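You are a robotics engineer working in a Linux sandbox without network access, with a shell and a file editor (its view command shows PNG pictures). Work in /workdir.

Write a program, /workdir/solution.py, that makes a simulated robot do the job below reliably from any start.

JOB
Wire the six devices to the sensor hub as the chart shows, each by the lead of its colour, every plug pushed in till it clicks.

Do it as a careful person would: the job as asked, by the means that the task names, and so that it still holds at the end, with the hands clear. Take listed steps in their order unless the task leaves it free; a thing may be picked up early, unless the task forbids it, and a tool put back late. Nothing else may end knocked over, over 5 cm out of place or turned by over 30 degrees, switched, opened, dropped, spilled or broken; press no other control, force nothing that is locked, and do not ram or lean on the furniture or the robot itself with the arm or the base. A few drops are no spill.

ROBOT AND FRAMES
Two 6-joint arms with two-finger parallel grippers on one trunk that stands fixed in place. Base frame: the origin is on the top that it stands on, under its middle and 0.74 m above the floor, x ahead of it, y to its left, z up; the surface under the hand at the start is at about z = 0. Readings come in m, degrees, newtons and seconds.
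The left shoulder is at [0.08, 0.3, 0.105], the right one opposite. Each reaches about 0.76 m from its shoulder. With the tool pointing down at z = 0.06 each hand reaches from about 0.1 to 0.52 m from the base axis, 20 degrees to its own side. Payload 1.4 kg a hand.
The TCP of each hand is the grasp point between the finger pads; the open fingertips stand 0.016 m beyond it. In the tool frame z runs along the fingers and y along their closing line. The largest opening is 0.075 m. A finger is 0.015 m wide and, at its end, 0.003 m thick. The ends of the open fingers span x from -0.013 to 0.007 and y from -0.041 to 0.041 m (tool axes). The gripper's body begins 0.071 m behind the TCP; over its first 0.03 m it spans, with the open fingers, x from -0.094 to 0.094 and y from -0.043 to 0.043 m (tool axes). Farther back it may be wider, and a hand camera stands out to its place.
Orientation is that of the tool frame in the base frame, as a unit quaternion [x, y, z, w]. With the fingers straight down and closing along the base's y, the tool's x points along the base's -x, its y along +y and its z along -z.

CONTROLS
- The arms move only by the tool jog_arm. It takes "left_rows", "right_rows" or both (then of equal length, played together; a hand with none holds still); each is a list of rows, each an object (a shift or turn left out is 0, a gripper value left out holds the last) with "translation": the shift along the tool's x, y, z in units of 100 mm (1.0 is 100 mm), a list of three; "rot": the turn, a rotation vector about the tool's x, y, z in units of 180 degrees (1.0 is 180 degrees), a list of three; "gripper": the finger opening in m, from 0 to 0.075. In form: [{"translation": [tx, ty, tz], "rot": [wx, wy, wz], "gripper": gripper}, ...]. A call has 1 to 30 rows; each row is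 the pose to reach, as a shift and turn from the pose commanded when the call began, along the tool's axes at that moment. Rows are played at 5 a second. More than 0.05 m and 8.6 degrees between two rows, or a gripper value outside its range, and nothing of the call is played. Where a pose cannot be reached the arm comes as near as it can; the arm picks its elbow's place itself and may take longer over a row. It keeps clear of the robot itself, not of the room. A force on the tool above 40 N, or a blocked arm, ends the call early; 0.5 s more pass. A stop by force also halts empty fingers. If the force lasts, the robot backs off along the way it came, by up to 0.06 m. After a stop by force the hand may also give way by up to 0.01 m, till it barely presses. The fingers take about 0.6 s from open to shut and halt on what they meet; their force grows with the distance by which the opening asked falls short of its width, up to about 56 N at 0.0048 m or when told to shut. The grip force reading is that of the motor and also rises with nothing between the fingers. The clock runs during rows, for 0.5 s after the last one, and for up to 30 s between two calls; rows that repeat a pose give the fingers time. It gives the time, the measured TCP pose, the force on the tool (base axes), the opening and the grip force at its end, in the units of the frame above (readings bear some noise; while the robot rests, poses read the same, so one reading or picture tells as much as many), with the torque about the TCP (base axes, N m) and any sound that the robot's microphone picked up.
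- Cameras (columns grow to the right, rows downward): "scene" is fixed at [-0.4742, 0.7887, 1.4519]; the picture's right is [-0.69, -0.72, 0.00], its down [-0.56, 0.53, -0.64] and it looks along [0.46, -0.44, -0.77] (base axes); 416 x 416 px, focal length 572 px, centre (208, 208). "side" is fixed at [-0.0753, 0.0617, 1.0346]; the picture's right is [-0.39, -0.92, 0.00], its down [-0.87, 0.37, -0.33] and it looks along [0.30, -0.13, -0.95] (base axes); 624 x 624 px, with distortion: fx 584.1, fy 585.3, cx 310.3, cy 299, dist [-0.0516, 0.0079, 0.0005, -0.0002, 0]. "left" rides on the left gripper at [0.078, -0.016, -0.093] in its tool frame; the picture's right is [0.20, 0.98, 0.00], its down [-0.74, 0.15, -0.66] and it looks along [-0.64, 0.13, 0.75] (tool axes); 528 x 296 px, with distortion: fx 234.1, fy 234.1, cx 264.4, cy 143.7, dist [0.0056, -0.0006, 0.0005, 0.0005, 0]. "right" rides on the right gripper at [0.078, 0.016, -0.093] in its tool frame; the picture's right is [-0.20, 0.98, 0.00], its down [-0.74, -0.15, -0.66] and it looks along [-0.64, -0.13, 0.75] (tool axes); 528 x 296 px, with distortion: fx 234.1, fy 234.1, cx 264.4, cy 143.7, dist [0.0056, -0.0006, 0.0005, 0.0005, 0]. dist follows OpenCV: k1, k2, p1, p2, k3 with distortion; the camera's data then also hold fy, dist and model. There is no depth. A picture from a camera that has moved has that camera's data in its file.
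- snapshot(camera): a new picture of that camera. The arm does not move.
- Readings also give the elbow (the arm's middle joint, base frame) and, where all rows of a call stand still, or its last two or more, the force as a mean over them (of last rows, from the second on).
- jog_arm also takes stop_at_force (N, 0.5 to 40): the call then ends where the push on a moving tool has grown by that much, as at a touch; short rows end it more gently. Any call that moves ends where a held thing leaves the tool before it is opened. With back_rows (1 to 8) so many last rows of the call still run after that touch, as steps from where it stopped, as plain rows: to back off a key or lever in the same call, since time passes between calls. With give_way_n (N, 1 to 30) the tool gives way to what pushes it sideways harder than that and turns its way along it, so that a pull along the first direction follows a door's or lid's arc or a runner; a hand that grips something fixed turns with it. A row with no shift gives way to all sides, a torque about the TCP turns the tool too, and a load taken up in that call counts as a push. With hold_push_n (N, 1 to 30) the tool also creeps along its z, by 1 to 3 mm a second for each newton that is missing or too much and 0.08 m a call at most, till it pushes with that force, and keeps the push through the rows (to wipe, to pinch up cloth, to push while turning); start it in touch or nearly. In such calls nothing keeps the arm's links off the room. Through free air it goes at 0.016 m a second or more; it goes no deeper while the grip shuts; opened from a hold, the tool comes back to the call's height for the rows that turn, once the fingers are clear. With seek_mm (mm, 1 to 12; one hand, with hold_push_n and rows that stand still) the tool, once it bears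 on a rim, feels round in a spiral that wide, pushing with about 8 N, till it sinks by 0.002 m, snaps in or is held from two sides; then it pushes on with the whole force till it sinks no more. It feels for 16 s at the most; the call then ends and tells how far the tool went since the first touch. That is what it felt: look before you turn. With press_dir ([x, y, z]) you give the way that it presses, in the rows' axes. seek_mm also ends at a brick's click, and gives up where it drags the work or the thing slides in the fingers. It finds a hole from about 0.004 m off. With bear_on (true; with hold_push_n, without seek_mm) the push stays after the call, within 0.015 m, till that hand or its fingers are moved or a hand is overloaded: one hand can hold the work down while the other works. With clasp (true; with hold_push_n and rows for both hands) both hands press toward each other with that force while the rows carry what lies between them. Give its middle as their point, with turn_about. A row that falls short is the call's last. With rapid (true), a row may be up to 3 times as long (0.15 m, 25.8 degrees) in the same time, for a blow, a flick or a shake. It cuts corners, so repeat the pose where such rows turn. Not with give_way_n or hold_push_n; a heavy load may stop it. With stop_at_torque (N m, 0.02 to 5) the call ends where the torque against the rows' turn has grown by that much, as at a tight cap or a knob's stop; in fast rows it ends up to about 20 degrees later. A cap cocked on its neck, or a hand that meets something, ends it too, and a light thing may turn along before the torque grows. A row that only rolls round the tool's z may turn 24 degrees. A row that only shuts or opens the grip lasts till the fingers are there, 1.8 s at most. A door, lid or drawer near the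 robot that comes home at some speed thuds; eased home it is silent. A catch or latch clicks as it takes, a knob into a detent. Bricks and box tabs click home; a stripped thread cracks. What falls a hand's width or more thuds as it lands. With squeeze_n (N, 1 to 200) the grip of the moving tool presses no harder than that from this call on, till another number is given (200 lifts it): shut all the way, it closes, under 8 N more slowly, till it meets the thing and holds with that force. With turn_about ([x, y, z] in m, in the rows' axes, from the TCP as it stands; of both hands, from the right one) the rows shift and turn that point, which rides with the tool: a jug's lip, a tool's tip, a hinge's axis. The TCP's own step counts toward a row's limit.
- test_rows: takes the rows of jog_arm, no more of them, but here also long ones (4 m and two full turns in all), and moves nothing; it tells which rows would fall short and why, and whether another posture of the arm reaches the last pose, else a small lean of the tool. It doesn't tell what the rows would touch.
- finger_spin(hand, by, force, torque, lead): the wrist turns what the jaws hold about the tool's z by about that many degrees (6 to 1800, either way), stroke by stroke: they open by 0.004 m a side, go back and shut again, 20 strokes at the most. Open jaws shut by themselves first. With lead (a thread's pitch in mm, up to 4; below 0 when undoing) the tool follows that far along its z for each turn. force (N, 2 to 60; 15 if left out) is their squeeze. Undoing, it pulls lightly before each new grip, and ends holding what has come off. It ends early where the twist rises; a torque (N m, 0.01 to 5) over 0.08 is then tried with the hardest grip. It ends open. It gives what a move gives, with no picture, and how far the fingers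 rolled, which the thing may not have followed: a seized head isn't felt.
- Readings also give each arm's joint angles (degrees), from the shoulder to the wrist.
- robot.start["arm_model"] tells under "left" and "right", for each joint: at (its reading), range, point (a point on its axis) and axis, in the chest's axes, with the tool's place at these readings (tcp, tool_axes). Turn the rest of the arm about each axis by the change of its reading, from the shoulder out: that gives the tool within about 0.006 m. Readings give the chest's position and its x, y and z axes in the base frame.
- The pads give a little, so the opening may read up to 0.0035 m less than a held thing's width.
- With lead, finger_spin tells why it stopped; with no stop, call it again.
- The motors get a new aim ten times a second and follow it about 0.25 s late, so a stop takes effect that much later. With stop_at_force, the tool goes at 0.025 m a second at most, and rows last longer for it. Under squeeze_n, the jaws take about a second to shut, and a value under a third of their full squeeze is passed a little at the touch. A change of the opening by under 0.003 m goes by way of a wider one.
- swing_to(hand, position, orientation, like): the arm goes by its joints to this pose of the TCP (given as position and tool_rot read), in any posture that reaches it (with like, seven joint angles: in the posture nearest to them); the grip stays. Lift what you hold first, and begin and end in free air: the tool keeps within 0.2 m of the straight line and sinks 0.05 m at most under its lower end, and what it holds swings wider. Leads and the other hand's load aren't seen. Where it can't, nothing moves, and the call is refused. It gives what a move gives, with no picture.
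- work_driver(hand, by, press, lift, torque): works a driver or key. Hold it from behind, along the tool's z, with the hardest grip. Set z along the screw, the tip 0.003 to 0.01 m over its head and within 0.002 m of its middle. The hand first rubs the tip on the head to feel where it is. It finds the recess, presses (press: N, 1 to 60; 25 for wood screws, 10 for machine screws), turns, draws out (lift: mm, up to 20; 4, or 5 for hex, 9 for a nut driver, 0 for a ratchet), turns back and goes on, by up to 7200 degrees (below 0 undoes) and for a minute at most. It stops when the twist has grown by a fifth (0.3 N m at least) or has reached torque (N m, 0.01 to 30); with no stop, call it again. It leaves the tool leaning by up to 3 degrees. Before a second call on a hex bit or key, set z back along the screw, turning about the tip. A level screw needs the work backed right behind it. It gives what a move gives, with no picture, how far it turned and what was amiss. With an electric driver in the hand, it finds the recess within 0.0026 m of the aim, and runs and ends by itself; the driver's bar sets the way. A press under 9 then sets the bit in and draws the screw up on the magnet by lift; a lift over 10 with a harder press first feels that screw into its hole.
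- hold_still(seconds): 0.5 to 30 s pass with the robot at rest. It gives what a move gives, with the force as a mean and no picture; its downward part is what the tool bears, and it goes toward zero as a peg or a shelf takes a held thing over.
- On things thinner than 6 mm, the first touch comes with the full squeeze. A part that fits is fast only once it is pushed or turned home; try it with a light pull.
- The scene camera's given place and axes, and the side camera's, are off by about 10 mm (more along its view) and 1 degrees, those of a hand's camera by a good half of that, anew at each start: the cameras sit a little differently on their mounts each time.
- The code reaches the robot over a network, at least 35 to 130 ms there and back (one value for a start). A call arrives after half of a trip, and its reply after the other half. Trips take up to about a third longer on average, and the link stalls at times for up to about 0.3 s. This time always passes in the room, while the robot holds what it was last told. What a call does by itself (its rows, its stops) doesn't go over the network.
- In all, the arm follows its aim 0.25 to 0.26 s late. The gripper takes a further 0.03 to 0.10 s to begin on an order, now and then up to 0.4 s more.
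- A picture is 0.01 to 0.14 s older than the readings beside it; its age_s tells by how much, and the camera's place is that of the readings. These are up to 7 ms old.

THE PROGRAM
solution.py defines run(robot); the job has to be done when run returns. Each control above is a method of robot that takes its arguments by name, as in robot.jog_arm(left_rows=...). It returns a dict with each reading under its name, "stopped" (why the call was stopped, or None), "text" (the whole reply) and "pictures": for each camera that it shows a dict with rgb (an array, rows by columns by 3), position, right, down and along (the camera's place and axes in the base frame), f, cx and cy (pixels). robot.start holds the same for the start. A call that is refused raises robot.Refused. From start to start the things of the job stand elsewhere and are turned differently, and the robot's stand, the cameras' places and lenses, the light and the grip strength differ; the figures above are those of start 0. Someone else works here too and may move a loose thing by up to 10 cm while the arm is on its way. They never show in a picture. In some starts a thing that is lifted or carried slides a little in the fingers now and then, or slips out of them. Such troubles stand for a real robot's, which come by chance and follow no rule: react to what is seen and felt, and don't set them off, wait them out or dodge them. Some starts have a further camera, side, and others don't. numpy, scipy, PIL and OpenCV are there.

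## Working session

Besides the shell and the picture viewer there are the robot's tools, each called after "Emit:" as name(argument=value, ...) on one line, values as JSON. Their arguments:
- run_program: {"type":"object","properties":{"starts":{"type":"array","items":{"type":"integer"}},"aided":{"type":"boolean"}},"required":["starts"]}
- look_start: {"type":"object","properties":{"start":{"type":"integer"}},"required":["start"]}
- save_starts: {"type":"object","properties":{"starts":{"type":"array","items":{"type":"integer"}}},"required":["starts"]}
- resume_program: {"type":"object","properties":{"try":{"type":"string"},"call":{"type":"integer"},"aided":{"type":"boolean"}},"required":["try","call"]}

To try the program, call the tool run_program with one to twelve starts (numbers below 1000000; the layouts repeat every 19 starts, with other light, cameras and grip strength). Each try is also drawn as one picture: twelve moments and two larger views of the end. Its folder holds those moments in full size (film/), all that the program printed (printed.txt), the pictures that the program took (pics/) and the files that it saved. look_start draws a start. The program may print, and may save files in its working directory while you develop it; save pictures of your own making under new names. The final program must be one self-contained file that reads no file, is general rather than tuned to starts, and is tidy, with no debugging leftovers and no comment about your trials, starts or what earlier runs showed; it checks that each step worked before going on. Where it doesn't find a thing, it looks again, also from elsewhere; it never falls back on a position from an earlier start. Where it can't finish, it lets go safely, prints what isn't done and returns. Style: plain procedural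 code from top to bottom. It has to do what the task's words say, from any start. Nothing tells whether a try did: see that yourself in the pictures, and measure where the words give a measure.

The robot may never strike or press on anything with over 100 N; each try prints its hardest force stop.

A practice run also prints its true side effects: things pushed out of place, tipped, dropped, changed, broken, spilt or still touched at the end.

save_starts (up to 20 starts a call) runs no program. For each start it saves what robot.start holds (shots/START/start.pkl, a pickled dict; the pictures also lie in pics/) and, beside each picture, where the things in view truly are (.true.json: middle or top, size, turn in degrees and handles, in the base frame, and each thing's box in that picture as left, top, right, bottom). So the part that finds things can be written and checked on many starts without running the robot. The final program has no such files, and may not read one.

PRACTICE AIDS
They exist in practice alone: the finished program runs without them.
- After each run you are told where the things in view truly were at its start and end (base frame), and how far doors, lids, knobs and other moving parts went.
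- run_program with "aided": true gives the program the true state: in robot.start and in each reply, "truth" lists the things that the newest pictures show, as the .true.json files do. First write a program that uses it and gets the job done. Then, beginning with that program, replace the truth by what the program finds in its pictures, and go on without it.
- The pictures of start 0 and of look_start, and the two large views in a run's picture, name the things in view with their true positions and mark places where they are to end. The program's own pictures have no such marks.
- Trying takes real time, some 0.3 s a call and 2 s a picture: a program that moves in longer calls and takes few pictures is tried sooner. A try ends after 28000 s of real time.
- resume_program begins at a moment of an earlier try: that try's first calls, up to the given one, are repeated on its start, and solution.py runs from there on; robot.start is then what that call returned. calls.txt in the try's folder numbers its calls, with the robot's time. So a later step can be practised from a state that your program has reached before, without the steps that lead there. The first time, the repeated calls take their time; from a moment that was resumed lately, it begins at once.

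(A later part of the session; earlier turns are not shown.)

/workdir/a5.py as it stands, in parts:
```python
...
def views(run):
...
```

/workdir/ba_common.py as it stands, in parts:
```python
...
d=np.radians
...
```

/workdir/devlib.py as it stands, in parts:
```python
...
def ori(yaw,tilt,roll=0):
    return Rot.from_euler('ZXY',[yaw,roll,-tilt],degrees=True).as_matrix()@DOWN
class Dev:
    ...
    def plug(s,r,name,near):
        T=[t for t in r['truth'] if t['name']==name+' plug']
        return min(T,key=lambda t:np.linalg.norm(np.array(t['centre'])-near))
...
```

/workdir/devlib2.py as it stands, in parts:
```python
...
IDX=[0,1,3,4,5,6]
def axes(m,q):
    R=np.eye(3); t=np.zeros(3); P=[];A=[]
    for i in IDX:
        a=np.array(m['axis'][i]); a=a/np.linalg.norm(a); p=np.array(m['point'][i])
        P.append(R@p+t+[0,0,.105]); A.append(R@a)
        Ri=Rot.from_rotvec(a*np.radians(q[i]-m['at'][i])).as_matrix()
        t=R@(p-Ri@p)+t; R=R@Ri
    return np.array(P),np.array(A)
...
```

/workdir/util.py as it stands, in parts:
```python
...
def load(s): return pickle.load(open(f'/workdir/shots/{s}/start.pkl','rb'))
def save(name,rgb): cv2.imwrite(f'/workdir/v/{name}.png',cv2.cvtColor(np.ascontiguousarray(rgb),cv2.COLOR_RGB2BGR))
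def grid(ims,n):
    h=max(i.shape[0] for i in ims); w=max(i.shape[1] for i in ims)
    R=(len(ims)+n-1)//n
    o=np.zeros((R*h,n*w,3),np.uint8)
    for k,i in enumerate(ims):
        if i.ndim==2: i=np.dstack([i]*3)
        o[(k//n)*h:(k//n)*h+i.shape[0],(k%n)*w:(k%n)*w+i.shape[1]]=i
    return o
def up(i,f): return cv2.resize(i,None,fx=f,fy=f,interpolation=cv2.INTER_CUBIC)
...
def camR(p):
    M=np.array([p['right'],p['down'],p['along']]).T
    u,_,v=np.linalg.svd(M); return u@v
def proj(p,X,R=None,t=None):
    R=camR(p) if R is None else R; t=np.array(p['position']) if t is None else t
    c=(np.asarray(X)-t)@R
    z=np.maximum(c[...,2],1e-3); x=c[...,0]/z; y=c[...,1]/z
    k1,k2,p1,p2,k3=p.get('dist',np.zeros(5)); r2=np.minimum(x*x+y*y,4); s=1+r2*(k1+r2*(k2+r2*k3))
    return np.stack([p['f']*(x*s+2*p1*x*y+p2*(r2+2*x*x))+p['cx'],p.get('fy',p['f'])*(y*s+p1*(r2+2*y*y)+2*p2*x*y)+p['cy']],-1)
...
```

View /workdir/v/t.png

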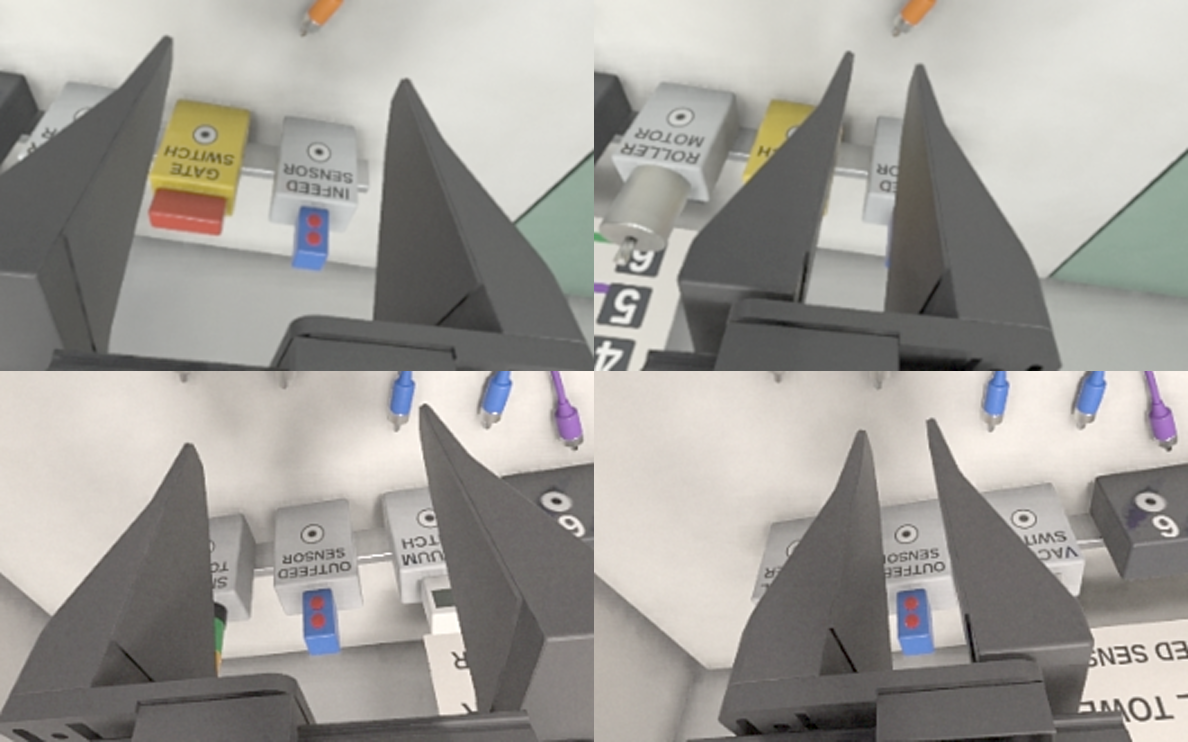

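```bash
cd /workdir; cat > f1.py <<'E'
from util import *; from a5 import views
from scipy import ndimage as ndi
from scipy.optimize import least_squares
def tips(p,st,c):
    R=Rot.from_quat(st[c+'_tool_rot']).as_matrix(); t=np.array(st[c+'_position']); g=st[c+'_finger_gap']
    Rc=R.T@camR(p); tc=R.T@(p['position']-t)
    lum=p['rgb'].astype(np.float32).mean(2); out=[]
    for s in (1,-1):
        X=np.array([[0.005,s*(g/2+0.0015),0.016],[0.005,s*(g/2+0.0015),0.006]])
        u=proj(p,X,Rc,tc); d=u[0]-u[1]; d/=np.linalg.norm(d)
        a=np.arange(-14,14,0.25)
        G=u[0]+a[:,None,None]*d*1.5+a[None,:,None]*[d[1],-d[0]]
        w=cv2.remap(lum,*G.astype(np.float32).transpose(2,0,1).copy(),cv2.INTER_CUBIC)
        lo,hi=np.percentile(w,[3,70]); lab,n=ndi.label(w<(lo+hi)/2)
        k=np.bincount(lab[0],minlength=2)[1:].argmax()+1; P=G[lab==k]; h=P@d
        out.append(P[h>h.max()-3].mean(0))
    return np.array(out),Rc,tc,g
for s in (8,1,2,6,13):
    V,T,st0=views(f'005_start{s}')
    for base in (0,18):
        D=[tips(V[base+i][1],V[base+i][2],V[base+i][0]) for i in range(3)]; p=V[base][1]
        def res(x): return np.concatenate([(proj(p,np.array([[0,k*(g/2+x[3]),0] for k in(1,-1)])+x[:3],Rc,tc)-u).ravel() for u,Rc,tc,g in D])
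        o=least_squares(res,[0,0,0.016,0.002],x_scale=1e-3)
        u,Rc,tc,g=D[0]
        o2=least_squares(lambda x:(proj(p,np.array([[0,k*(g/2+0.0017),0] for k in(1,-1)])+x[:3],Rc,tc)-u).ravel(),[0,0,0.016],x_scale=1e-3)
        print(s,V[base][0],[d[3] for d in D],(o.x*1e3).round(1),np.abs(o.fun).max().round(2),(o2.x*1e3).round(1),tc.round(4),p['f'])
E
python3 f1.py
```

```text
8 left [0.075, 0.04, 0.0199] [-1.1 -2.3 17.7  1.8] 0.78 [-0.9 -2.3 17.3] [ 0.0789 -0.0169 -0.0939] 234.1
8 right [0.075, 0.04, 0.0199] [-1.9  1.1 19.7  1.7] 0.24 [-2.   1.1 19.7] [ 0.0777  0.0156 -0.094 ] 234.1
1 left [0.0751, 0.04, 0.02] [ 3.7 -0.8 22.4  1.7] 0.58 [ 3.8 -0.8 22.4] [ 0.0792 -0.0156 -0.0943] 234.1
1 right [0.0751, 0.04, 0.02] [ 2.1 -3.5 22.6  0.5] 17.07 [ 0.4 -4.8 28.7] [ 0.0783  0.0164 -0.0942] 234.1
2 left [0.075, 0.04, 0.02] [ 5.6  2.2 18.1  1.2] 0.83 [ 4.4  2.4 19.5] [ 0.0777 -0.0147 -0.0941] 234.1
2 right [0.075, 0.04, 0.02] [10.6  2.9 11.3  1.6] 0.96 [10.6  2.9 11.7] [ 0.0778  0.0167 -0.0939] 234.1
6 left [0.075, 0.0399, 0.0201] [13.1 -0.2  1.5  0.5] 6.48 [11.8 -1.1  5.6] [ 0.0769 -0.0167 -0.0934] 234.1
6 right [0.075, 0.0399, 0.0201] [ 4.8  3.1 31.8  2.8] 11.78 [ 6.9  5.1 19.7] [ 0.077   0.0158 -0.0938] 234.1
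13 left [0.075, 0.0401, 0.0199] [-3.6 -4.1 17.9  1.8] 0.98 [-3.2 -3.7 17.6] [ 0.0756 -0.0155 -0.0935] 234.1
13 right [0.075, 0.0401, 0.0199] [ 7.1 -1.6 19.9  2.1] 13.78 [ 9.9 -1.1 21. ] [ 0.0766  0.0163 -0.0937] 234.1
```

```bash
cd /workdir; cat > f2.py <<'E'
from util import *; from a5 import views
V,T,st0=views('005_start8'); ims=[]
FINGER=np.array([[7,0,16],[7,3,16],[-4,0,16],[-4,3,16],[8,0,-48],[8,26,-48],[-45,0,-40],[-60,0,-55],[-60,26,-55]])*1e-3
for base,off in((0,[-1.0,-2.3,17.5]),(18,[-2,1.1,19.7])):
  for i in (0,2):
    c,p,st=V[base+i]
    R=Rot.from_quat(st[c+'_tool_rot']).as_matrix(); t=np.array(st[c+'_position']); g=st[c+'_finger_gap']
    Rc=R.T@camR(p); tc=R.T@(p['position']-t)-(np.array(off)-[6,0,15.3])*1e-3
    im=up(np.clip(255*(p['rgb']/255.)**0.6,0,255).astype(np.uint8),2)
    for s in(1,-1):
        u=(proj(p,(FINGER+[0,g/2,0])*[1,s,1],Rc,tc)+0.25)*2
        cv2.polylines(im,[cv2.convexHull(u.astype(np.int32))],True,(255,0,0),1)
        for k in u: cv2.circle(im,tuple(k.astype(int)),2,(0,255,0))
    ims.append(im[190:,220:840])
save('t',grid(ims,2))
E
python3 f2.py
```

```text
(no output)
```

View /workdir/v/t.png

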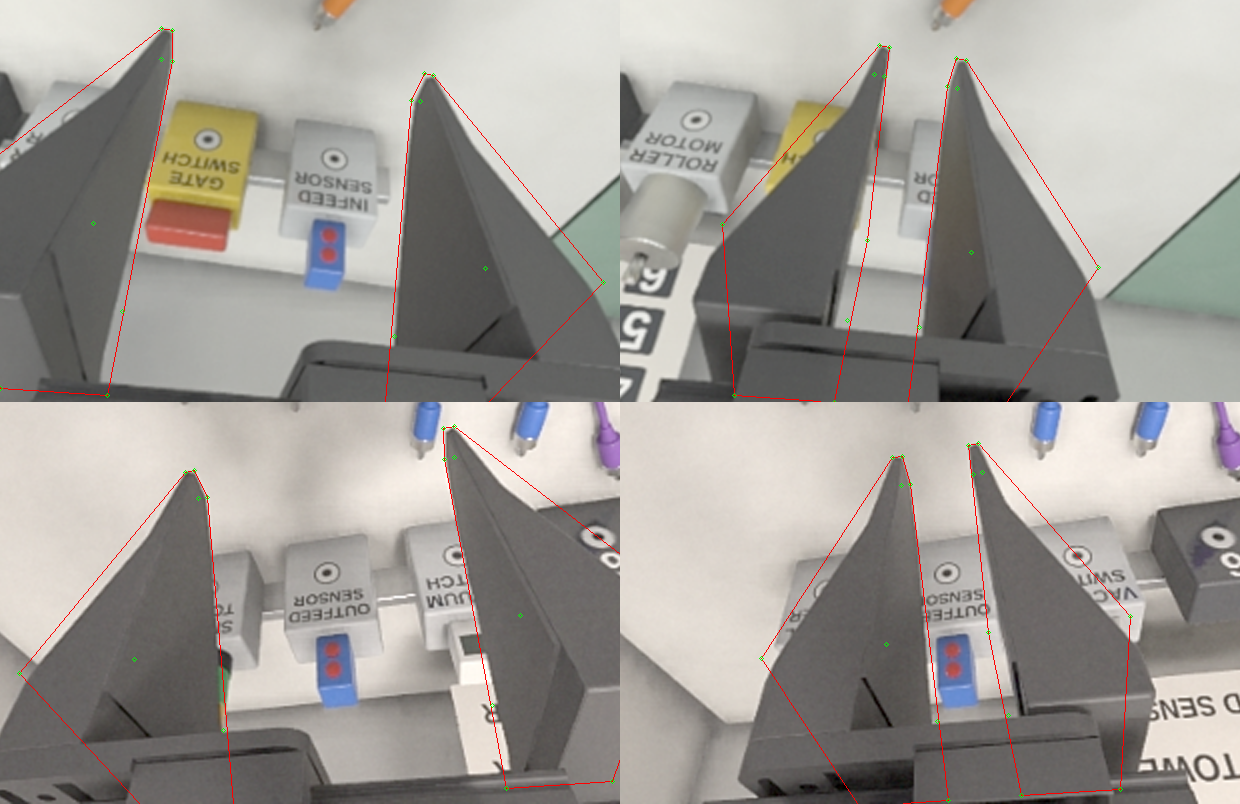

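```bash
cd /workdir; export OMP_NUM_THREADS=1; python3 - <<'E'
from util import *; from kin import *
st=load(0); print({k:(np.round(v,3).tolist()) for k,v in st['arm_model']['left'].items()})
for s in range(19):
    st=load(s); T={}
    for f in glob.glob(f'shots/{s}/pics/*.true.json'):
        j=json.load(open(f)); j=j['things'] if isinstance(j,dict) else j
        for t in j:
            if t['name'].endswith('plug'): T[tuple(t['centre'])]=t
    out=[]
    for c,t in sorted(T.items(),key=lambda k:-k[0][1]):
        h='left' if t['name'].split()[0] in('orange','grey','yellow') else 'right'; yaw=(t['yaw']+180)%180-90
        best=None
        for tilt in (38,30,20,10):
            R=ori(yaw,tilt); q,e=ik(st['arm_model'][h],np.array(c)-R@[0,0,0.01],R)
            if e<0.5: best=tilt; break
        out.append('%s%d,%d,%d%s'%(t['name'][0],c[0]*1e3,c[1]*1e3,yaw,'' if best==38 else '!%s'%best))
    print(s,' '.join(out))
E
```

```text
Traceback (most recent call last):
  File "<stdin>", line 2, in <module>
numpy._core._exceptions._UFuncOutputCastingError: Cannot cast ufunc 'multiply' output from dtype('float64') to dtype('bool') with casting rule 'same_kind'
```

```bash
cd /workdir; export OMP_NUM_THREADS=1; python3 - <<'E'
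from util import *; from kin import *
st=load(0); print(st['arm_model']['left'])
for s in range(19):
    st=load(s); T={}
    for f in glob.glob(f'shots/{s}/**/*.true.json',recursive=True):
        j=json.load(open(f)); j=j['things'] if isinstance(j,dict) else j
        for t in j:
            if t['name'].endswith('plug'): T[tuple(t['centre'])]=t
    out=[]
    for c,t in sorted(T.items(),key=lambda k:-k[0][1]):
        h='left' if t['name'].split()[0] in('orange','grey','yellow') else 'right'; yaw=(t['yaw']+180)%180-90
        best=None
        for tilt in (38,30,20,10):
            R=ori(yaw,tilt); q,e=ik(st['arm_model'][h],np.array(c)-R@[0,0,0.01],R)
            if e<0.5: best=tilt; break
        out.append('%s%d,%d,%d%s'%(t['name'][0],c[0]*1e3,c[1]*1e3,yaw,'' if best==38 else '!%s'%best))
    print(s,' '.join(out))
E
```

```text
{'at': [0.25, 24.86, 0.0, 72.73, 81.98, 89.43, 0.73], 'range': [[-148.0, 173.0], [-88.0, 118.0], [0.0, 0.0], [2.0, 175.0], [-88.0, 88.0], [2.0, 178.0], [-118.0, 118.0]], 'point': [[0.06, 0.3, -0.0409], [0.08, 0.2999, 0.0], [0.08, 0.2999, 0.0], [0.191, 0.2994, 0.2396], [0.4417, 0.2983, 0.2667], [0.4818, 0.2982, 0.193], [0.4426, 0.298, 0.1574]], 'axis': [[0.0, 0.0, -1.0], [0.0043, 1.0, 0.0], [0.0, 0.0, 0.0], [0.0043, 1.0, 0.0], [0.0043, 1.0, 0.0], [1.0, -0.0043, 0.0076], [-0.0076, 0.0101, 0.9999]], 'slides': [False, False, False, False, False, False, False], 'tcp': [0.3996, 0.2963, 0.0261], 'tool_axes': [[-0.9999, -0.0084, -0.0075], [-0.0083, 0.9999, -0.0101], [0.0076, -0.0101, -0.9999]]}
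0 o334,373,11 o347,310,11 g345,223,2 g348,159,2 y337,93,-5 y329,24,-1 b317,-186,-32 b284,-241,-32 g318,-330,20 g339,-390,20
1 o368,292,-10 o356,229,-10 g262,158,21 g290,141,38 y300,10,16 y290,-49,-26 b364,-244,7 b360,-302,3 g308,-404,-32 g274,-458,-35
2 o373,333,1 o373,269,1 g331,201,22 g355,142,22 y336,46,22 y357,-15,20 b380,-201,-26 b351,-258,-26 g409,-324,13 g423,-387,13
3 o347,392,31 o379,337,31 g319,213,9 g329,150,9 y353,85,14 y369,23,14 b357,-166,12 b370,-228,12 g350,-277,6 g358,-341,6
4 o394,320,-33 o360,266,-33 g385,208,20 g407,148,20 y341,31,24 y366,-25,22 b385,-179,-25 b355,-236,-23 g323,-305,3 g326,-369,3
5 o409,376,8 o418,313,8 g339,214,-2 g336,150,-2 y417,54,-8 y407,-10,-8 b375,-236,7 b383,-300,7 g316,-325,25 g343,-383,25
6 o391,413,-3 o387,349,-3 g398,235,43 g430,189,3 y410,80,0 y399,18,-9 b381,-176,-24 b354,-235,-24 g414,-284,-1 g412,-348,-1
7 o396,374,-9 o387,311,-9 g286,227,33 g315,160,30 y411,139,-7 y403,76,-8 b347,-156,1 b349,-220,1 g402,-308,-9 g392,-371,-9
8 o359,316,-24 o332,258,-24 g282,151,30 g313,95,27 y412,73,-1 y412,9,-1 b391,-184,-8 b379,-245,-11 g330,-313,-16 g312,-375,-16
9 o398,269,5 o403,205,5 g367,169,-4 g362,105,-4 y352,14,-7 y342,-48,-12 b340,-230,2 b341,-294,2 g414,-329,-23 g389,-388,-23
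10 o401,351,32 o432,294,32 g356,215,-2 g360,145,-5 y360,43,-21 y336,-17,-21 b335,-209,-28 b305,-265,-28 g397,-363,10 g408,-427,10
11 o358,391,6 o364,328,6 g374,277,1 g376,213,1 y334,146,-5 y329,82,-5 b383,-107,22 b406,-166,22 g377,-265,23 g402,-324,23
12 o375,338,37 o414,287,37 g319,153,4 g312,100,11 y353,32,-21 y331,-24,-25 b284,-162,-20 b262,-222,-20 g336,-358,-22 g311,-417,-22
13 o388,195,23 o413,136,23 g378,43,-4 y390,10,0 g373,-21,-4 y390,-54,0 b389,-249,30 b421,-305,30 g376,-398,7 g384,-462,7
14 o376,411,-37 o338,359,-37 g385,299,33 g412,245,31 y358,147,-10 y358,85,-12 b418,-115,-5 g319,-139,-22 b412,-178,-6 g294,-199,-22
15 o404,351,10 o415,288,10 g339,199,-20 g318,139,-20 y409,105,-10 y398,42,-10 b364,-177,-29 b339,-242,-31 g303,-360,21 g326,-420,21
16 o420,362,-22 o396,303,-22 g422,217,-33 g387,163,-33 y365,103,-22 y341,44,-22 b365,-169,-27 b335,-226,-27 g418,-234,-10 g406,-298,-10
17 o413,369,7 o420,306,7 g369,201,14 g379,138,10 y403,51,-25 y369,-2,-27 b342,-184,22 b365,-244,22 g423,-343,-5 g418,-407,-5
18 o404,282,19 g342,231,22 o424,223,17 g358,168,24 y379,96,-35 y333,47,-39 b345,-136,26 b377,-192,26 g379,-327,-22 g354,-385,-22
```

```bash
cd /workdir; export OMP_NUM_THREADS=1; python3 - <<'E'
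from util import *; from kin import *; from ba_common import axes
np.set_printoptions(precision=2,suppress=True,linewidth=190)
for s in (8,1,2,6,13):
  L=pickle.load(open(f'runs/005_start{s}/log.pkl','rb'))
  for hand in ('left','right'):
    m=L[0][1]['arm_model'][hand]; prev=None; D=[]; fe=[]
    for t,r in L:
      if 'cmd' in r and r['cmd'][0]==hand and not r['stopped'] and 'out of reach' not in r['text']:
        h,p,R=r['cmd']; q=np.array(r[h+'_joint angles']); pm=np.array(r[h+'_position']); Rm=Rot.from_quat(r[h+'_tool_rot']).as_matrix()
        a,B=fk(m,q,chest=np.array(r['chest position'])); fe.append(np.r_[(a-pm)*1e3,np.degrees(Rot.from_matrix(B@Rm.T).as_rotvec())])
        P,A=axes(m,q); J=np.r_[np.cross(A,pm-P).T,A.T]
        dq=np.degrees(np.linalg.solve(J,np.r_[p-pm,Rot.from_matrix(R@Rm.T).as_rotvec()]))
        if prev is not None and abs(dq).max()<2: D.append((dq,(q-prev)[IDX]))
        prev=q
    dq,mv=map(np.array,zip(*D))
    f=lambda k,sg:(np.mean(dq[mv[:,k]*sg>1.5,k]),np.std(dq[mv[:,k]*sg>1.5,k]))
    print(s,hand[0],' | '.join('%.2f(%.2f) %.2f(%.2f)'%(f(k,1)+f(k,-1)) for k in range(6)),'fk',np.std(fe,0))
E
```

```text
8 l -0.05(0.09) -0.05(0.11) | 0.18(0.09) -0.05(0.16) | 0.05(0.19) -0.19(0.13) | 0.54(0.20) -0.41(0.35) | 0.55(0.16) -0.38(0.14) | 0.37(0.15) -0.48(0.19) fk [0.17 0.18 0.15 0.05 0.05 0.05]
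8 r 0.03(0.10) -0.04(0.15) | 0.27(0.13) -0.08(0.10) | 0.08(0.16) -0.27(0.11) | 0.38(0.06) -0.45(0.34) | 0.61(0.13) -0.41(0.20) | 0.48(0.19) -0.53(0.12) fk [0.25 0.26 0.3  0.07 0.07 0.07]
1 l 0.01(0.14) 0.02(0.12) | 0.14(0.09) -0.09(0.15) | 0.18(0.18) -0.13(0.23) | 0.39(0.18) -0.42(0.27) | 0.51(0.16) -0.37(0.09) | 0.58(0.15) -0.55(0.14) fk [0.2  0.25 0.18 0.05 0.05 0.05]
1 r 0.07(0.03) -0.08(0.16) | 0.33(0.10) -0.20(0.11) | 0.12(0.09) -0.45(0.11) | nan(nan) -0.60(0.61) | 0.45(0.14) -0.38(0.00) | 0.55(0.06) -0.38(0.01) fk [0.22 0.27 0.27 0.07 0.06 0.05]
2 l 0.21(0.17) -0.06(0.13) | 0.19(0.12) -0.11(0.19) | 0.22(0.31) -0.15(0.32) | 0.30(0.34) -0.81(0.35) | 0.50(0.06) -0.31(0.16) | 0.53(0.25) -0.50(0.09) fk [0.16 0.15 0.2  0.07 0.05 0.04]
2 r 0.05(0.12) -0.01(0.14) | 0.25(0.31) -0.03(0.20) | -0.09(0.17) -0.47(0.58) | 0.56(0.15) -0.46(0.27) | 0.47(0.12) -0.41(0.14) | 0.62(0.10) -0.41(0.19) fk [0.26 0.18 0.18 0.05 0.07 0.05]
6 l -0.09(0.17) 0.08(0.16) | 0.15(0.17) -0.03(0.28) | 0.18(0.26) -0.12(0.42) | 0.45(0.11) -0.67(0.46) | 0.57(0.18) -0.30(0.13) | 0.49(0.16) -0.26(0.18) fk [0.22 0.21 0.24 0.06 0.05 0.06]
6 r -0.08(0.14) 0.03(0.10) | -0.09(0.18) -0.34(0.33) | 0.26(0.35) 0.20(0.40) | 0.26(0.17) -0.56(0.27) | 0.47(0.12) -0.32(0.08) | 0.47(0.17) -0.61(0.13) fk [0.2  0.24 0.25 0.05 0.06 0.06]
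13 l 0.14(0.26) 0.03(0.19) | 0.04(0.24) -0.19(0.23) | 0.26(0.23) 0.16(0.43) | 0.42(0.20) -0.77(0.29) | 0.59(0.19) -0.36(0.14) | 0.54(0.34) -0.52(0.17) fk [0.25 0.18 0.21 0.06 0.04 0.07]
13 r 0.02(0.12) -0.12(0.21) | 0.12(0.08) -0.08(0.11) | 0.10(0.08) 0.02(0.15) | 0.43(0.15) -0.54(0.17) | 0.66(0.17) -0.45(0.07) | 0.37(0.12) -0.64(0.19) fk [0.19 0.21 0.23 0.06 0.05 0.07]
numpy/_core/fromnumeric.py:3860: RuntimeWarning: Mean of empty slice.
  return _methods._mean(a, axis=axis, dtype=dtype,
numpy/_core/_methods.py:144: RuntimeWarning: invalid value encountered in scalar divide
  ret = ret.dtype.type(ret / rcount)
numpy/_core/_methods.py:222: RuntimeWarning: Degrees of freedom <= 0 for slice
  ret = _var(a, axis=axis, dtype=dtype, out=out, ddof=ddof,
numpy/_core/_methods.py:180: RuntimeWarning: invalid value encountered in divide
  arrmean = um.true_divide(arrmean, div, out=arrmean,
numpy/_core/_methods.py:214: RuntimeWarning: invalid value encountered in scalar divide
  ret = ret.dtype.type(ret / rcount)
```

```bash
cd /workdir; df -h . | tail -1; du -sh runs; export OMP_NUM_THREADS=1; python3 - <<'E'
from util import *; from kin import *
np.set_printoptions(precision=0,suppress=True,linewidth=190)
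st=load(0); m=st['arm_model']['left']
for x in (0.43,0.47,0.50):
  for y in (-0.16,-0.11,-0.05,0.0,0.1,0.48):
    o=[]
    for roll in (0,-10,-20,-30):
        R=ori(0,38,roll); q,e=ik(m,np.array([x-0.021,y,0.035])-R@[0.001,0,0.0105],R)
        o.append(str(q[[0,1,3,4,5,6]])+('!' if e>0.5 else ' '))
    print(x,y,*o)
E
```

```text
/dev/vda        252G  1.8G   80G   3% /
247M	runs
0.43 -0.16 [ 59.  69.  18.  71. 122.  53.]  [ 57.  50.  56.  44. 116.  54.]  [ 56.  42.  74.  27. 111.  55.]  [ 54.  36.  87.  11. 105.  58.] 
0.43 -0.11 [ 56.  47.  60.  49. 121.  50.]  [ 54.  38.  76.  34. 115.  51.]  [ 52.  32.  89.  20. 109.  52.]  [ 50.  28. 100.   6. 102.  55.] 
0.43 -0.05 [ 52.  34.  83.  38. 119.  45.]  [ 49.  28.  94.  25. 112.  46.]  [ 47.  23. 104.  13. 105.  48.]  [ 44.  20. 113.   1.  98.  51.] 
0.43 0.0 [ 47.  25.  96.  31. 117.  41.]  [ 45.  20. 105.  20. 110.  42.]  [ 41.  16. 114.   9. 102.  44.]  [ 38.  13. 122.  -2.  94.  47.] 
0.43 0.1 [ 36.  11. 116.  21. 111.  30.]  [ 32.   7. 122.  13. 102.  31.]  [ 27.   4. 128.   5.  93.  33.]  [ 23.   3. 134.  -4.  83.  37.] 
0.43 0.48 [-33.   8. 119.  19.  70. -27.]  [-37.  13. 114.  26.  61. -26.]  [-41.  18. 108.  33.  53. -26.]  [-44.  24. 101.  40.  45. -27.] 
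0.47 -0.16 [ 56.  72.  14.  67. 120.  48.]! [ 54.  58.  42.  49. 115.  50.]  [ 52.  48.  63.  30. 109.  52.]  [ 50.  42.  78.  14. 103.  55.] 
0.47 -0.11 [ 52.  54.  48.  53. 119.  46.]  [ 50.  44.  67.  36. 113.  47.]  [ 48.  38.  81.  22. 106.  49.]  [ 46.  34.  92.   8. 100.  52.] 
0.47 -0.05 [ 48.  40.  74.  39. 117.  41.]  [ 45.  33.  85.  27. 110.  43.]  [ 43.  29.  96.  15. 103.  45.]  [ 40.  26. 105.   3.  96.  48.] 
0.47 0.0 [ 44.  31.  88.  32. 115.  37.]  [ 41.  26.  97.  21. 107.  39.]  [ 38.  22. 106.  11.  99.  41.]  [ 34.  20. 113.  -0.  91.  44.] 
0.47 0.1 [ 32.  17. 108.  21. 109.  27.]  [ 28.  14. 114.  14. 100.  28.]  [ 24.  12. 120.   6.  90.  31.]  [ 20.  11. 125.  -2.  81.  35.] 
0.47 0.48 [-30.  15. 111.  20.  72. -24.]  [-34.  19. 106.  26.  63. -23.]  [-37.  24. 100.  32.  54. -22.]  [-40.  30.  94.  39.  46. -22.] 
0.5 -0.16 [ 53.  73.  14.  63. 119.  44.]! [ 51.  72.  14.  61. 113.  48.]! [ 49.  53.  53.  34. 107.  50.]  [ 47.  47.  70.  18. 101.  53.] 
0.5 -0.11 [ 50.  62.  32.  59. 118.  43.]  [ 48.  50.  57.  39. 111.  45.]  [ 46.  43.  73.  25. 105.  47.]  [43. 38. 85. 11. 98. 51.] 
0.5 -0.05 [ 45.  45.  65.  42. 116.  39.]  [ 43.  38.  78.  29. 109.  40.]  [ 40.  33.  89.  17. 101.  43.]  [38. 30. 98.  5. 94. 47.] 
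0.5 0.0 [ 41.  36.  81.  33. 114.  34.]  [ 38.  31.  90.  23. 106.  36.]  [35. 27. 99. 13. 98. 39.]  [ 32.  24. 106.   2.  90.  43.] 
0.5 0.1 [ 30.  22. 101.  22. 108.  25.]  [ 26.  19. 107.  15.  99.  27.]  [ 22.  17. 113.   8.  89.  30.]  [ 19.  16. 118.  -0.  80.  34.] 
0.5 0.48 [-28.  20. 104.  21.  73. -22.]  [-31.  24.  99.  27.  64. -21.]  [-34.  29.  93.  33.  55. -19.]  [-37.  34.  87.  39.  47. -19.] 
```

```bash
mkdir -p /workdir/src; cd /workdir; cat > src/p1_head.py <<'E'
"""Wire six devices to a sensor hub as the chart behind it shows.

The hand cameras find the sockets, read the chart and find the plugs. Each plug
is gripped from behind as it lies, carried to its socket, lined up by sight and
pushed in till it clicks. Lengths are in metres and poses are 4x4 matrices in
the base frame. A plug's frame has x along its pin; a socket's has x into it.
"""
import cv2
import numpy as np
from scipy import ndimage
from scipy.optimize import least_squares, linear_sum_assignment
from scipy.spatial.transform import Rotation

MM = 0.001
DEG = np.pi / 180

# The sockets from left to right: three devices, the hub's six ports, three devices.
SOCKET_PLACES = np.array([374, 284.5, 195, 105.5, 63.3, 21.1,
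                          -21.1, -63.3, -105.5, -195, -284.5, -374]) * MM
HUB_PORTS = range(3, 9)
DEVICES = (0, 1, 2, 9, 10, 11)
SOCKET_HEIGHT = 35 * MM
HUB_TOP, DEVICE_TOP = 75 * MM, 165 * MM

# A plug as cylinders (from, to, radius) along its axis, measured from its middle.
PLUG_SLEEVE = np.array([[-35, -25, 2.1], [-25, -21.3, 3.0], [-21.3, -17.6, 3.6],
                        [-17.6, -14, 4.15], [-14, 7.5, 7.0]]) * MM
PLUG_METAL = np.array([[7.5, 16, 6.9], [16, 24.5, 2.4]]) * MM
PLUG_RADIUS, PIN_END, PIN_DEPTH = 7 * MM, 25 * MM, 9 * MM

# Hue (degrees) and saturation of the leads. Grey is told by its bluish cast.
HUES = {'orange': (25, 0.80), 'yellow': (50, 0.76), 'green': (132, 0.60),
        'blue': (223, 0.73), 'purple': (268, 0.59)}
COLOURS = (*HUES, 'grey')

# A finger as cross-sections in tool axes: z, least x, greatest x, thickness.
FINGER = np.array([[16, -4, 7, 3], [-5, -19, 7, 7], [-44, -48, 8, 25], [-58, -65, 9, 29]]) * MM
FINGERTIP = np.array([6, 1.7, 15.3]) * MM
GRIPPER_BODY = np.array([[x, y, z] for x in (-94, 9) for y in (-43, 43) for z in (-71, -101)]) * MM
PAD = np.array([1.2, 0, 10.5]) * MM
GRIP_TILT, GRIP_BACK = 39, 5.5 * MM
WIDE, NARROW = 0.075, 0.027

# The joints, from the shoulder out: play through friction, and stiffness in N m / rad.
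JOINT_PLAY = np.array([0.06, 0.13, 0.15, 0.45, 0.45, 0.48]) * DEG
JOINT_STIFFNESS = np.array([300, 300, 300, 11, 11, 11])
ARM_ERRORS = 22


# ---------------------------------------------------------------- geometry

def turned(vector):
    return cv2.Rodrigues(np.asarray(vector, float))[0]


def pose(position=(0, 0, 0), axes=np.eye(3)):
    result = np.eye(4)
    result[:3, :3], result[:3, 3] = axes, position
    return result


def nudged(start, twist):
    return pose(start[:3, 3] + twist[:3], turned(twist[3:]) @ start[:3, :3])


def twist_between(start, end):
    turn = Rotation.from_matrix(end[:3, :3] @ start[:3, :3].T).as_rotvec()
    return np.r_[end[:3, 3] - start[:3, 3], turn]


def placed(frame, points):
    return np.asarray(points) @ frame[:3, :3].T + frame[:3, 3]


def attitude(yaw=0, tilt=0, roll=0):
    """Tool axes for fingers that point down, then lean ahead by tilt (all in degrees)."""
    lean = Rotation.from_euler('ZXY', [yaw, roll, -tilt], degrees=True).as_matrix()
    return lean @ np.diag([-1.0, 1.0, -1.0])


def yaw_of(frame):
    return np.arctan2(frame[1, 0], frame[0, 0])


def level(position, yaw):
    return pose(position, turned([0, 0, yaw]))


E
cat > src/p2_arm.py <<'E'
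# ---------------------------------------------------------------- the arms

def make_arm(start, name):
    model = start['arm_model'][name]
    joints = [i for i, axis in enumerate(model['axis']) if any(axis)]
    chest = pose(start['chest position'], np.array(start['chest axes']).T)
    axes = np.array(model['axis'])[joints] @ chest[:3, :3].T
    tool_axes = Rotation.from_matrix(np.array(model['tool_axes']).T).as_matrix()
    arm = {'name': name, 'side': 1 if name == 'left' else -1,
           'axes': axes / np.linalg.norm(axes, axis=1, keepdims=True),
           'points': placed(chest, np.array(model['point'])[joints]),
           'zero': np.array(model['at'])[joints] * DEG,
           'range': np.array(model['range'])[joints].T * DEG,
           'tool': chest @ pose(model['tcp'], tool_axes), 'joints': joints,
           'errors': np.zeros(ARM_ERRORS), 'sag': np.zeros(6), 'way': np.zeros(6),
           'opening': WIDE}
    take_readings(arm, start)
    arm['aim'] = arm['command'] = arm['now']
    picture = start['pictures'][name]
    arm['mount'] = np.linalg.inv(read_pose(arm, start)) @ picture_pose(picture)
    arm['lens'] = make_lens(picture)
    return arm


def read_pose(arm, reply):
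    axes = Rotation.from_quat(reply[arm['name'] + '_tool_rot']).as_matrix()
    return pose(reply[arm['name'] + '_position'], axes)


def take_readings(arm, reply):
    """Note the finger gap and the joint angles, refined by the finer reading of the pose."""
    angles = np.array(reply[arm['name'] + '_joint angles'])[arm['joints']] * DEG
    tool, jacobian = chain(arm, angles)
    finer = np.linalg.lstsq(jacobian, twist_between(tool, read_pose(arm, reply)), rcond=0.01)[0]
    arm['now'], arm['gap'] = angles + finer, reply[arm['name'] + '_finger_gap']


def chain(arm, angles):
    """The tool's pose as the motors read it, and its Jacobian."""
    frame, axes, points = np.eye(4), np.zeros((6, 3)), np.zeros((6, 3))
    for i, angle in enumerate(angles - arm['zero']):
        axis, point = arm['axes'][i], arm['points'][i]
        axes[i], points[i] = frame[:3, :3] @ axis, placed(frame, point)
        turn = turned(axis * angle)
        frame = frame @ pose(point - turn @ point, turn)
    tool = frame @ arm['tool']
    return tool, np.vstack([np.cross(axes, tool[:3, 3] - points).T, axes.T])


def error_twists(tool, jacobian):
    """How each unknown error of an arm, at its likely size, displaces the tool."""
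    load = -jacobian[2, 1:5] / (0.3, 0.3, 0.1, 0.1)
    twists = np.zeros((6, ARM_ERRORS))
    twists[:, :6] = jacobian * 2 * DEG
    twists[:, 6:10] = jacobian[:, 1:5] * load * DEG
    twists[:3, 10:16] = np.hstack([np.eye(3) * 10 * MM, tool[:3, :3] * 6 * MM])
    twists[3:, 16:22] = np.hstack([np.eye(3) * 0.7 * DEG, tool[:3, :3] * 1.5 * DEG])
    return twists


def true_chain(arm, angles):
    """Where the tool really is at these joint readings, and its Jacobian."""
    tool, jacobian = chain(arm, angles)
    return nudged(tool, error_twists(tool, jacobian) @ arm['errors']), jacobian


def hand_pose(arm):
    return true_chain(arm, arm['now'])[0]


def solve(arm, goal, angles):
    """Joint angles near the given ones that bring the tool to goal, or None."""
    low, high = arm['range'][0] + 2 * DEG, arm['range'][1] - 2 * DEG
    for _ in range(30):
        tool, jacobian = true_chain(arm, angles)
        miss = twist_between(tool, goal)
        if np.abs(miss[:3]).max() < 0.05 * MM and np.abs(miss[3:]).max() < 0.02 * DEG:
            return angles
        step = np.linalg.solve(jacobian.T @ jacobian + 1e-5 * np.eye(6), jacobian.T @ miss)
        angles = np.clip(angles + step * min(1, 0.4 / np.abs(step).max()), low, high)
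    return None


def strain(arm, goal):
    """Near 0 for a pose in the middle of all joint ranges, 1 at a limit, inf out of reach."""
    angles = solve(arm, goal, arm['zero'])
    if angles is None:
        return np.inf
    low, high = arm['range']
    return np.max(((2 * angles - low - high) / (high - low)) ** 2)


def trace(arm, goals, pace):
    """Joint angles for each row of a path by straight lines through goals, or None."""
    angles, path = arm['aim'], []
    start = true_chain(arm, angles)[0]
    for goal in goals:
        twist = twist_between(start, goal)
        count = 1 + int(max(np.linalg.norm(twist[:3]) / pace, np.linalg.norm(twist[3:]) / (6 * DEG)))
        for row in range(1, count + 1):
            angles = solve(arm, nudged(start, twist * row / count), angles)
            if angles is None:
                return None
            path.append(angles)
        start = goal
    return path


def play(job, arm, commands):
    """Send joint commands to the arm as jog rows. False if the robot ended the call early."""
    for first in range(0, len(commands), 30):
        start, rows = chain(arm, arm['command'])[0], []
        for command in commands[first:first + 30]:
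            twist = twist_between(start, chain(arm, command)[0]).reshape(2, 3) @ start[:3, :3]
            rows.append({'translation': list(twist[0] * 10), 'rot': list(twist[1] / np.pi),
                         'gripper': arm['opening']})
        reply = job['robot'].jog_arm(**{arm['name'] + '_rows': rows})
        take_readings(arm, reply)
        arm['command'] = command
        job['heard'] += ' ' + str(reply.get('heard', ''))
        if reply['stopped'] or 'out of reach' in reply['text']:
            dbg('stopped', why=reply['stopped'], text=reply['text'][-600:])
            arm['aim'] = arm['command'] = arm['now']
            return False
    return True


def move(job, arm, goals, pace=0.03, rest=3, touching=False):
    """Take the tool through goals, leading each joint by its play. False if it didn't get there."""
    path = trace(arm, goals, pace)
    if path is None:
        dbg('no path', goal=goals[-1])
        return False
    commands, before = [], arm['now']
    for angles in path:
        arm['way'] = np.where(np.abs(angles - before) > 0.03 * DEG, np.sign(angles - before), arm['way'])
        commands.append(angles + arm['sag'] + arm['way'] * JOINT_PLAY)
        before = angles
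    if not play(job, arm, commands + commands[-1:] * rest):
        return False
    arm['aim'] = path[-1]
    dbg('move', arm=arm['name'], goal=goals[-1], off=twist_between(goals[-1], hand_pose(arm)), rest=rest, touching=touching)
    if rest >= 2 and not touching:
        limit = 0.5 * DEG + 3 * JOINT_PLAY
        arm['sag'] = np.clip(arm['sag'] + arm['aim'] - arm['now'], -limit, limit)
    return touching or np.linalg.norm(twist_between(goals[-1], hand_pose(arm))[:3]) < 0.015


def settle(job, arm, goal, within=1.0 * MM):
    """Move to goal and correct till the pads are that close to their place across the plug."""
    for _ in range(4):
        if not move(job, arm, [goal], pace=0.015, rest=2):
            return False
        miss = (placed(hand_pose(arm), PAD) - placed(goal, PAD)) @ goal[:3, :3]
        if max(abs(miss[1]), np.hypot(miss[0], miss[2]) / 1.5) < within:
            break
    return True


def set_fingers(job, arm, opening):
    arm['opening'] = opening
    return play(job, arm, [arm['command']] * 3)


def lean_on(job, arm, point, force):
    """Bend the soft joints so that the tool's point pushes with force, and keeps its attitude."""
    tool, jacobian = true_chain(arm, arm['aim'])
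    torques = jacobian.T @ np.r_[force, np.cross(tool[:3, :3] @ point, force)]
    change = arm['aim'] + arm['sag'] + torques / JOINT_STIFFNESS - arm['command']
    count = 1 + int(np.linalg.norm(change) / (3 * DEG))
    return play(job, arm, [arm['command'] + change * min(row / count, 1) for row in range(1, count + 2)])


def finger_corners(gap, side):
    """The corners of a finger's cross-sections in tool axes."""
    return np.array([[[x, side * (gap / 2 + y), z] for x in (back, front) for y in (0, thickness)]
                     for z, back, front, thickness in FINGER])


def travel(job, arm, goal, pace=0.03, rest=3):
    """Go to goal by way of the free air above the leads and before the rail."""
    def aloft(frame):
        x, y, z = frame[:3, 3]
        return pose([min(x, job['rail'][0] - 0.06), y, max(z, 0.085)], frame[:3, :3])

    start = true_chain(arm, arm['aim'])[0]
    twist = twist_between(start, goal)
    if np.linalg.norm(twist[:3]) < 0.05 and np.linalg.norm(twist[3:]) < 12 * DEG:
        return move(job, arm, [goal], pace, rest)
    goals = [aloft(start), aloft(goal), goal]
    if trace(arm, goals, pace) is None:
        goals.insert(1, pose([0.32, arm['side'] * 0.22, 0.15], attitude(tilt=25)))
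    return move(job, arm, goals, pace, rest)


def park(job, arm):
    return travel(job, arm, pose([0.27, arm['side'] * 0.38, 0.2], attitude(tilt=15)), pace=0.04, rest=0)


E
cat > src/p3_see.py <<'E'
# ---------------------------------------------------------------- pictures

def picture_pose(picture):
    axes = np.array([picture['right'], picture['down'], picture['along']]).T
    return pose(picture['position'], Rotation.from_matrix(axes).as_matrix())


def make_lens(picture):
    height, width = picture['rgb'].shape[:2]
    matrix = np.array([[picture['f'], 0, picture['cx']],
                       [0, picture.get('fy', picture['f']), picture['cy']], [0, 0, 1]], float)
    distortion = np.array(picture.get('dist', np.zeros(5)), float)
    pixels = np.mgrid[:height, :width][::-1].reshape(2, -1).T.astype(float)
    flat = cv2.undistortPoints(pixels[:, None], matrix, distortion)[:, 0]
    rays = np.c_[flat, np.ones(len(flat))]
    rays /= np.linalg.norm(rays, axis=1, keepdims=True)
    return {'matrix': matrix, 'distortion': distortion, 'rays': rays.reshape(height, width, 3)}


def to_pixels(lens, local):
    """Pixels of points given in the camera's axes."""
    depth = np.maximum(local[..., 2], MM)
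    x, y = local[..., 0] / depth, local[..., 1] / depth
    k1, k2, p1, p2, k3 = lens['distortion']
    r2 = np.minimum(x * x + y * y, 4)
    gain = 1 + r2 * (k1 + r2 * (k2 + r2 * k3))
    bent = np.stack([x * gain + 2 * p1 * x * y + p2 * (r2 + 2 * x * x),
                     y * gain + p1 * (r2 + 2 * y * y) + 2 * p2 * x * y], -1)
    return bent * np.diag(lens['matrix'])[:2] + lens['matrix'][:2, 2]


def project(lens, eye, points):
    return to_pixels(lens, (points - eye[:3, 3]) @ eye[:3, :3])


def sample(image, pixels):
    pixels = np.clip(pixels, -1000, 2000).astype(np.float32)
    return cv2.remap(image, pixels, None, cv2.INTER_CUBIC)


def eye_of(view):
    """Where the camera stood for a view, by the present knowledge of its arm."""
    return nudged(view['tool'], view['twists'] @ view['arm']['errors']) @ view['arm']['mount']


def hand_mask(arm, gap):
    """The pixels that the hand's own fingers and body cover."""
    mask = np.zeros(arm['lens']['rays'].shape[:2], np.uint8)
    solids = [GRIPPER_BODY, GRIPPER_BODY + [0, 0, 11 * MM]]
    for side in (1, -1):
        corners = finger_corners(gap, side)
        solids += [corners[i:i + 2].reshape(-1, 3) for i in range(len(corners) - 1)]
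    for solid in solids:
        pixels = np.clip(project(arm['lens'], arm['mount'], solid), -2000, 2000)
        cv2.fillConvexPoly(mask, cv2.convexHull(np.rint(pixels).astype(np.int32)), 1)
    return ndimage.binary_dilation(mask)


def look(job, arm):
    picture = job['robot'].snapshot(camera=arm['name'])['pictures'][arm['name']]
    tool = picture_pose(picture) @ arm['unmount']
    view = {'arm': arm, 'rgb': picture['rgb'], 'tool': tool, 'gap': arm['gap'],
            'twists': error_twists(tool, chain(arm, arm['now'])[1])}
    dbg('look', view=view, now=arm['now'], errors=arm['errors'], mount=arm['mount'], rail=job['rail'])
    return view


def find_fingertips(arm, views):
    """Correct the camera's place on the hand by the tips of the open fingers.

    The fingers are what stays dark in all views.
    """
    lights = [view['rgb'].mean(2, dtype=np.float32) for view in views]
    bright = np.max([np.minimum(light / np.percentile(light, 80), 1) for light in lights], 0)
    tips = (FINGERTIP + [0, views[0]['gap'] / 2, 0]) * [[1, 1, 1], [1, -1, 1]]
    steps, found = np.arange(-18, 18, 0.25), []
    for tip in tips:
        end, root = project(arm['lens'], arm['mount'], np.array([tip, tip - [0, 0, 10 * MM]]))
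        ahead = (end - root) / np.linalg.norm(end - root)
        grid = end + steps[:, None, None] * ahead * 1.5 + steps[None, :, None] * [ahead[1], -ahead[0]]
        patch = sample(bright.astype(np.float32), grid)
        labels = ndimage.label(patch < np.mean(np.percentile(patch, [3, 90])))[0]
        finger = grid[labels == np.bincount(labels[0], minlength=2)[1:].argmax() + 1]
        if len(finger) == 0:
            return False
        found.append(finger[finger @ ahead > (finger @ ahead).max() - 3].mean(0))
    fit = least_squares(lambda shift: (project(arm['lens'], pose(shift) @ arm['mount'], tips) - found).ravel(),
                        np.zeros(3), x_scale=MM)
    dbg('tips', arm=arm['name'], shift=fit.x, miss=fit.fun)
    if np.abs(fit.fun).max() > 2.5 or np.linalg.norm(fit.x) > 0.025:
        return False
    arm['mount'] = pose(fit.x) @ arm['mount']
    return True


# ---------------------------------------------------------------- sockets

def socket_points(rail):
    """The sockets of a rail given by x, y, z, yaw, stretch and each socket's own shift."""
    along = SOCKET_PLACES * (1 + rail[4]) + rail[5:]
    return rail[:3] + np.outer(along, [-np.sin(rail[3]), np.cos(rail[3]), 0])


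def socket_frame(job, socket):
    return level(socket_points(job['rail'])[socket], job['rail'][3])


def ring_likeness(image, step):
    """Normalised correlation with a socket's white ring and dark hole."""
    size = round(10.5 * MM / step)
    radius = np.hypot(*np.mgrid[-size:size + 1, -size:size + 1]) * step / MM
    ring = np.clip((radius - 3.2) / 1.2 + 0.5, 0, 1) * np.clip((8.4 - radius) / 1.2 + 0.5, 0, 1)
    disc = (radius < 9.6).astype(np.float32)
    ring = (ring - ring[disc > 0].mean()) * disc
    total = cv2.filter2D(image, -1, disc)
    spread = np.maximum(cv2.filter2D(image * image, -1, disc) - total * total / disc.sum(), 0)
    return cv2.filter2D(image, -1, ring / np.linalg.norm(ring)) / np.sqrt(spread + 25 * disc.sum())


def find_rings(view, face):
    """Empty sockets in a view, as points on the upright plane x = face and as pixels."""
    arm, eye, step = view['arm'], eye_of(view), 0.75 * MM
    y, z = np.meshgrid(eye[1, 3] - np.arange(-0.4, 0.4, step), np.arange(0.11, -0.04, -step))
    plane = np.dstack([np.full_like(y, face), y, z])
    pixels = project(arm['lens'], eye, plane)
    image = sample(view['rgb'].mean(2, dtype=np.float32), pixels)
    free = sample(1 - hand_mask(arm, view['gap']).astype(np.float32), pixels) > 0.5
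    free = ndimage.minimum_filter(free, 21, mode='constant')
    free &= face - eye[0, 3] > 0.5 * np.linalg.norm(plane - eye[:3, 3], axis=2)
    score = np.max([ring_likeness(image, step * scale) for scale in (0.85, 0.93, 1, 1.08, 1.17)], 0)
    points = []
    for i, j in zip(*np.nonzero(free & (score > 0.77) & (score == ndimage.maximum_filter(score, 21)))):
        down, right = ((a - c) / (2 * (a - 2 * b + c) - 1e-9)
                       for a, b, c in (score[i - 1:i + 2, j], score[i, j - 1:j + 2]))
        points.append(plane[i, j] - np.array([0, right, down]) * step)
    points = np.reshape(points, (-1, 3))
    return points, project(arm['lens'], eye, points)


def recognise_rail(view, points):
    """Tell which rings are which sockets by their spacing alone: (rings, sockets, x, y) or None."""
    if len(points) < 6:
        return None
    origin = eye_of(view)[:3, 3]
    rays, best = points - origin, (0, None)
    for yaw in np.arange(-8, 8.1, 1) * DEG:
        normal, along = turned([0, 0, yaw]).T[:2]
        for distance in np.arange(0.12, 0.45, 0.003):
            hits = rays * (distance / (rays @ normal))[:, None]
            offsets = (hits @ along)[:, None] - SOCKET_PLACES
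            misses = np.abs(offsets[None] - offsets.reshape(-1, 1, 1))
            scores = np.exp(-(misses.min(1) / (4 * MM)) ** 2).sum(1)
            if scores.max() > best[0] and abs(np.median(hits[:, 2]) + origin[2] - SOCKET_HEIGHT) < 0.035:
                middle = origin + normal * distance + along * offsets.ravel()[scores.argmax()]
                best = (scores.max(), misses[scores.argmax()], middle)
    if best[0] < 5.5:
        return None
    sockets = np.nonzero(best[1].min(0) < 5 * MM)[0]
    return best[1].argmin(0)[sockets], sockets, *best[2][:2]


def calibrate(job):
    """Fit the rail's place and both arms' errors to all sockets sighted so far."""
    arms, sightings, rail = list(job['arms'].values()), job['sightings'], job['rail']
    spread = np.r_[1, 1, 1 * MM, 3 * DEG, 0.01, np.full(len(SOCKET_PLACES), 1 * MM)]
    usual = np.r_[rail[:2], SOCKET_HEIGHT, np.zeros(len(rail) - 3)]
    groups = []
    for k, arm in enumerate(arms):
        own = [sighting for sighting in sightings if sighting['arm'] is arm]
        if own:
            groups.append((k, arm, {key: np.array([s[key] for s in own])
                                    for key in ('tool', 'twists', 'socket', 'pixel')}))

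    def residuals(values):
        points = socket_points(usual + values[:len(rail)] * spread)
        errors, parts = values[len(rail):].reshape(2, -1), [values]
        for k, arm, seen in groups:
            twists = seen['twists'] @ errors[k]
            axes = Rotation.from_rotvec(twists[:, 3:]).as_matrix() @ seen['tool'][:, :3, :3]
            towards = points[seen['socket']] - seen['tool'][:, :3, 3] - twists[:, :3]
            pixels = project(arm['lens'], arm['mount'], np.einsum('ni,nij->nj', towards, axes))
            misses = (pixels - seen['pixel']) / 0.5
            parts.append((misses / (1 + (misses ** 2).sum(1, keepdims=True) / 4) ** 0.25).ravel())
            parts.append(twists[:, :3].ravel() / (2.5 * MM * len(twists) ** 0.5))
        return np.concatenate(parts)

    first = np.r_[(rail - usual) / spread, arms[0]['errors'], arms[1]['errors']]
    values = least_squares(residuals, first, method='lm', x_scale='jac', xtol=1e-4, ftol=1e-4).x
    job['rail'] = usual + values[:len(rail)] * spread
    arms[0]['errors'], arms[1]['errors'] = values[len(rail):].reshape(2, -1)


def sight_sockets(job, view, afresh=False):
    """Add the empty sockets in a view to the calibration.

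    Gives, for each, how far it is seen from its calibrated place.
    """
    points, pixels = find_rings(view, job['rail'][0])
    if afresh:
        match = recognise_rail(view, points)
        if match is None:
            return {}
        rings, sockets = match[:2]
        if not job['sightings']:
            job['rail'][:2] = match[2:]
    else:
        distances = np.linalg.norm(points[:, None] - socket_points(job['rail']), axis=2)
        rings, sockets = linear_sum_assignment(np.minimum(distances, 0.02))
        near = distances[rings, sockets] < 0.014
        rings, sockets = rings[near], sockets[near]
    seen = {socket: pixel for socket, pixel in zip(sockets, pixels[rings]) if socket not in job['filled']}
    for socket, pixel in seen.items():
        job['sightings'].append({'arm': view['arm'], 'tool': view['tool'], 'twists': view['twists'],
                                 'socket': socket, 'pixel': pixel})
    if seen:
        calibrate(job)
    eye, offsets = eye_of(view), {}
    for socket, pixel in seen.items():
        point = socket_points(job['rail'])[socket]
        ray = eye[:3, :3] @ sample(view['arm']['lens']['rays'], pixel.reshape(1, 1, 2))[0, 0]
        offsets[socket] = eye[:3, 3] + ray * (point[0] - eye[0, 3]) / ray[0] - point
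    dbg('sockets', found=len(points), offsets=offsets, rail=job['rail'])
    return offsets


E
python3 - <<'E'
import re
s=open('/workdir/src/p2_arm.py').read()
s=s.replace("""    arm['lens'] = make_lens(picture)""","""    arm['unmount'] = np.linalg.inv(arm['mount'])
    arm['lens'] = make_lens(picture)""")
open('/workdir/src/p2_arm.py','w').write(s)
E
```

```text
(no output)
```

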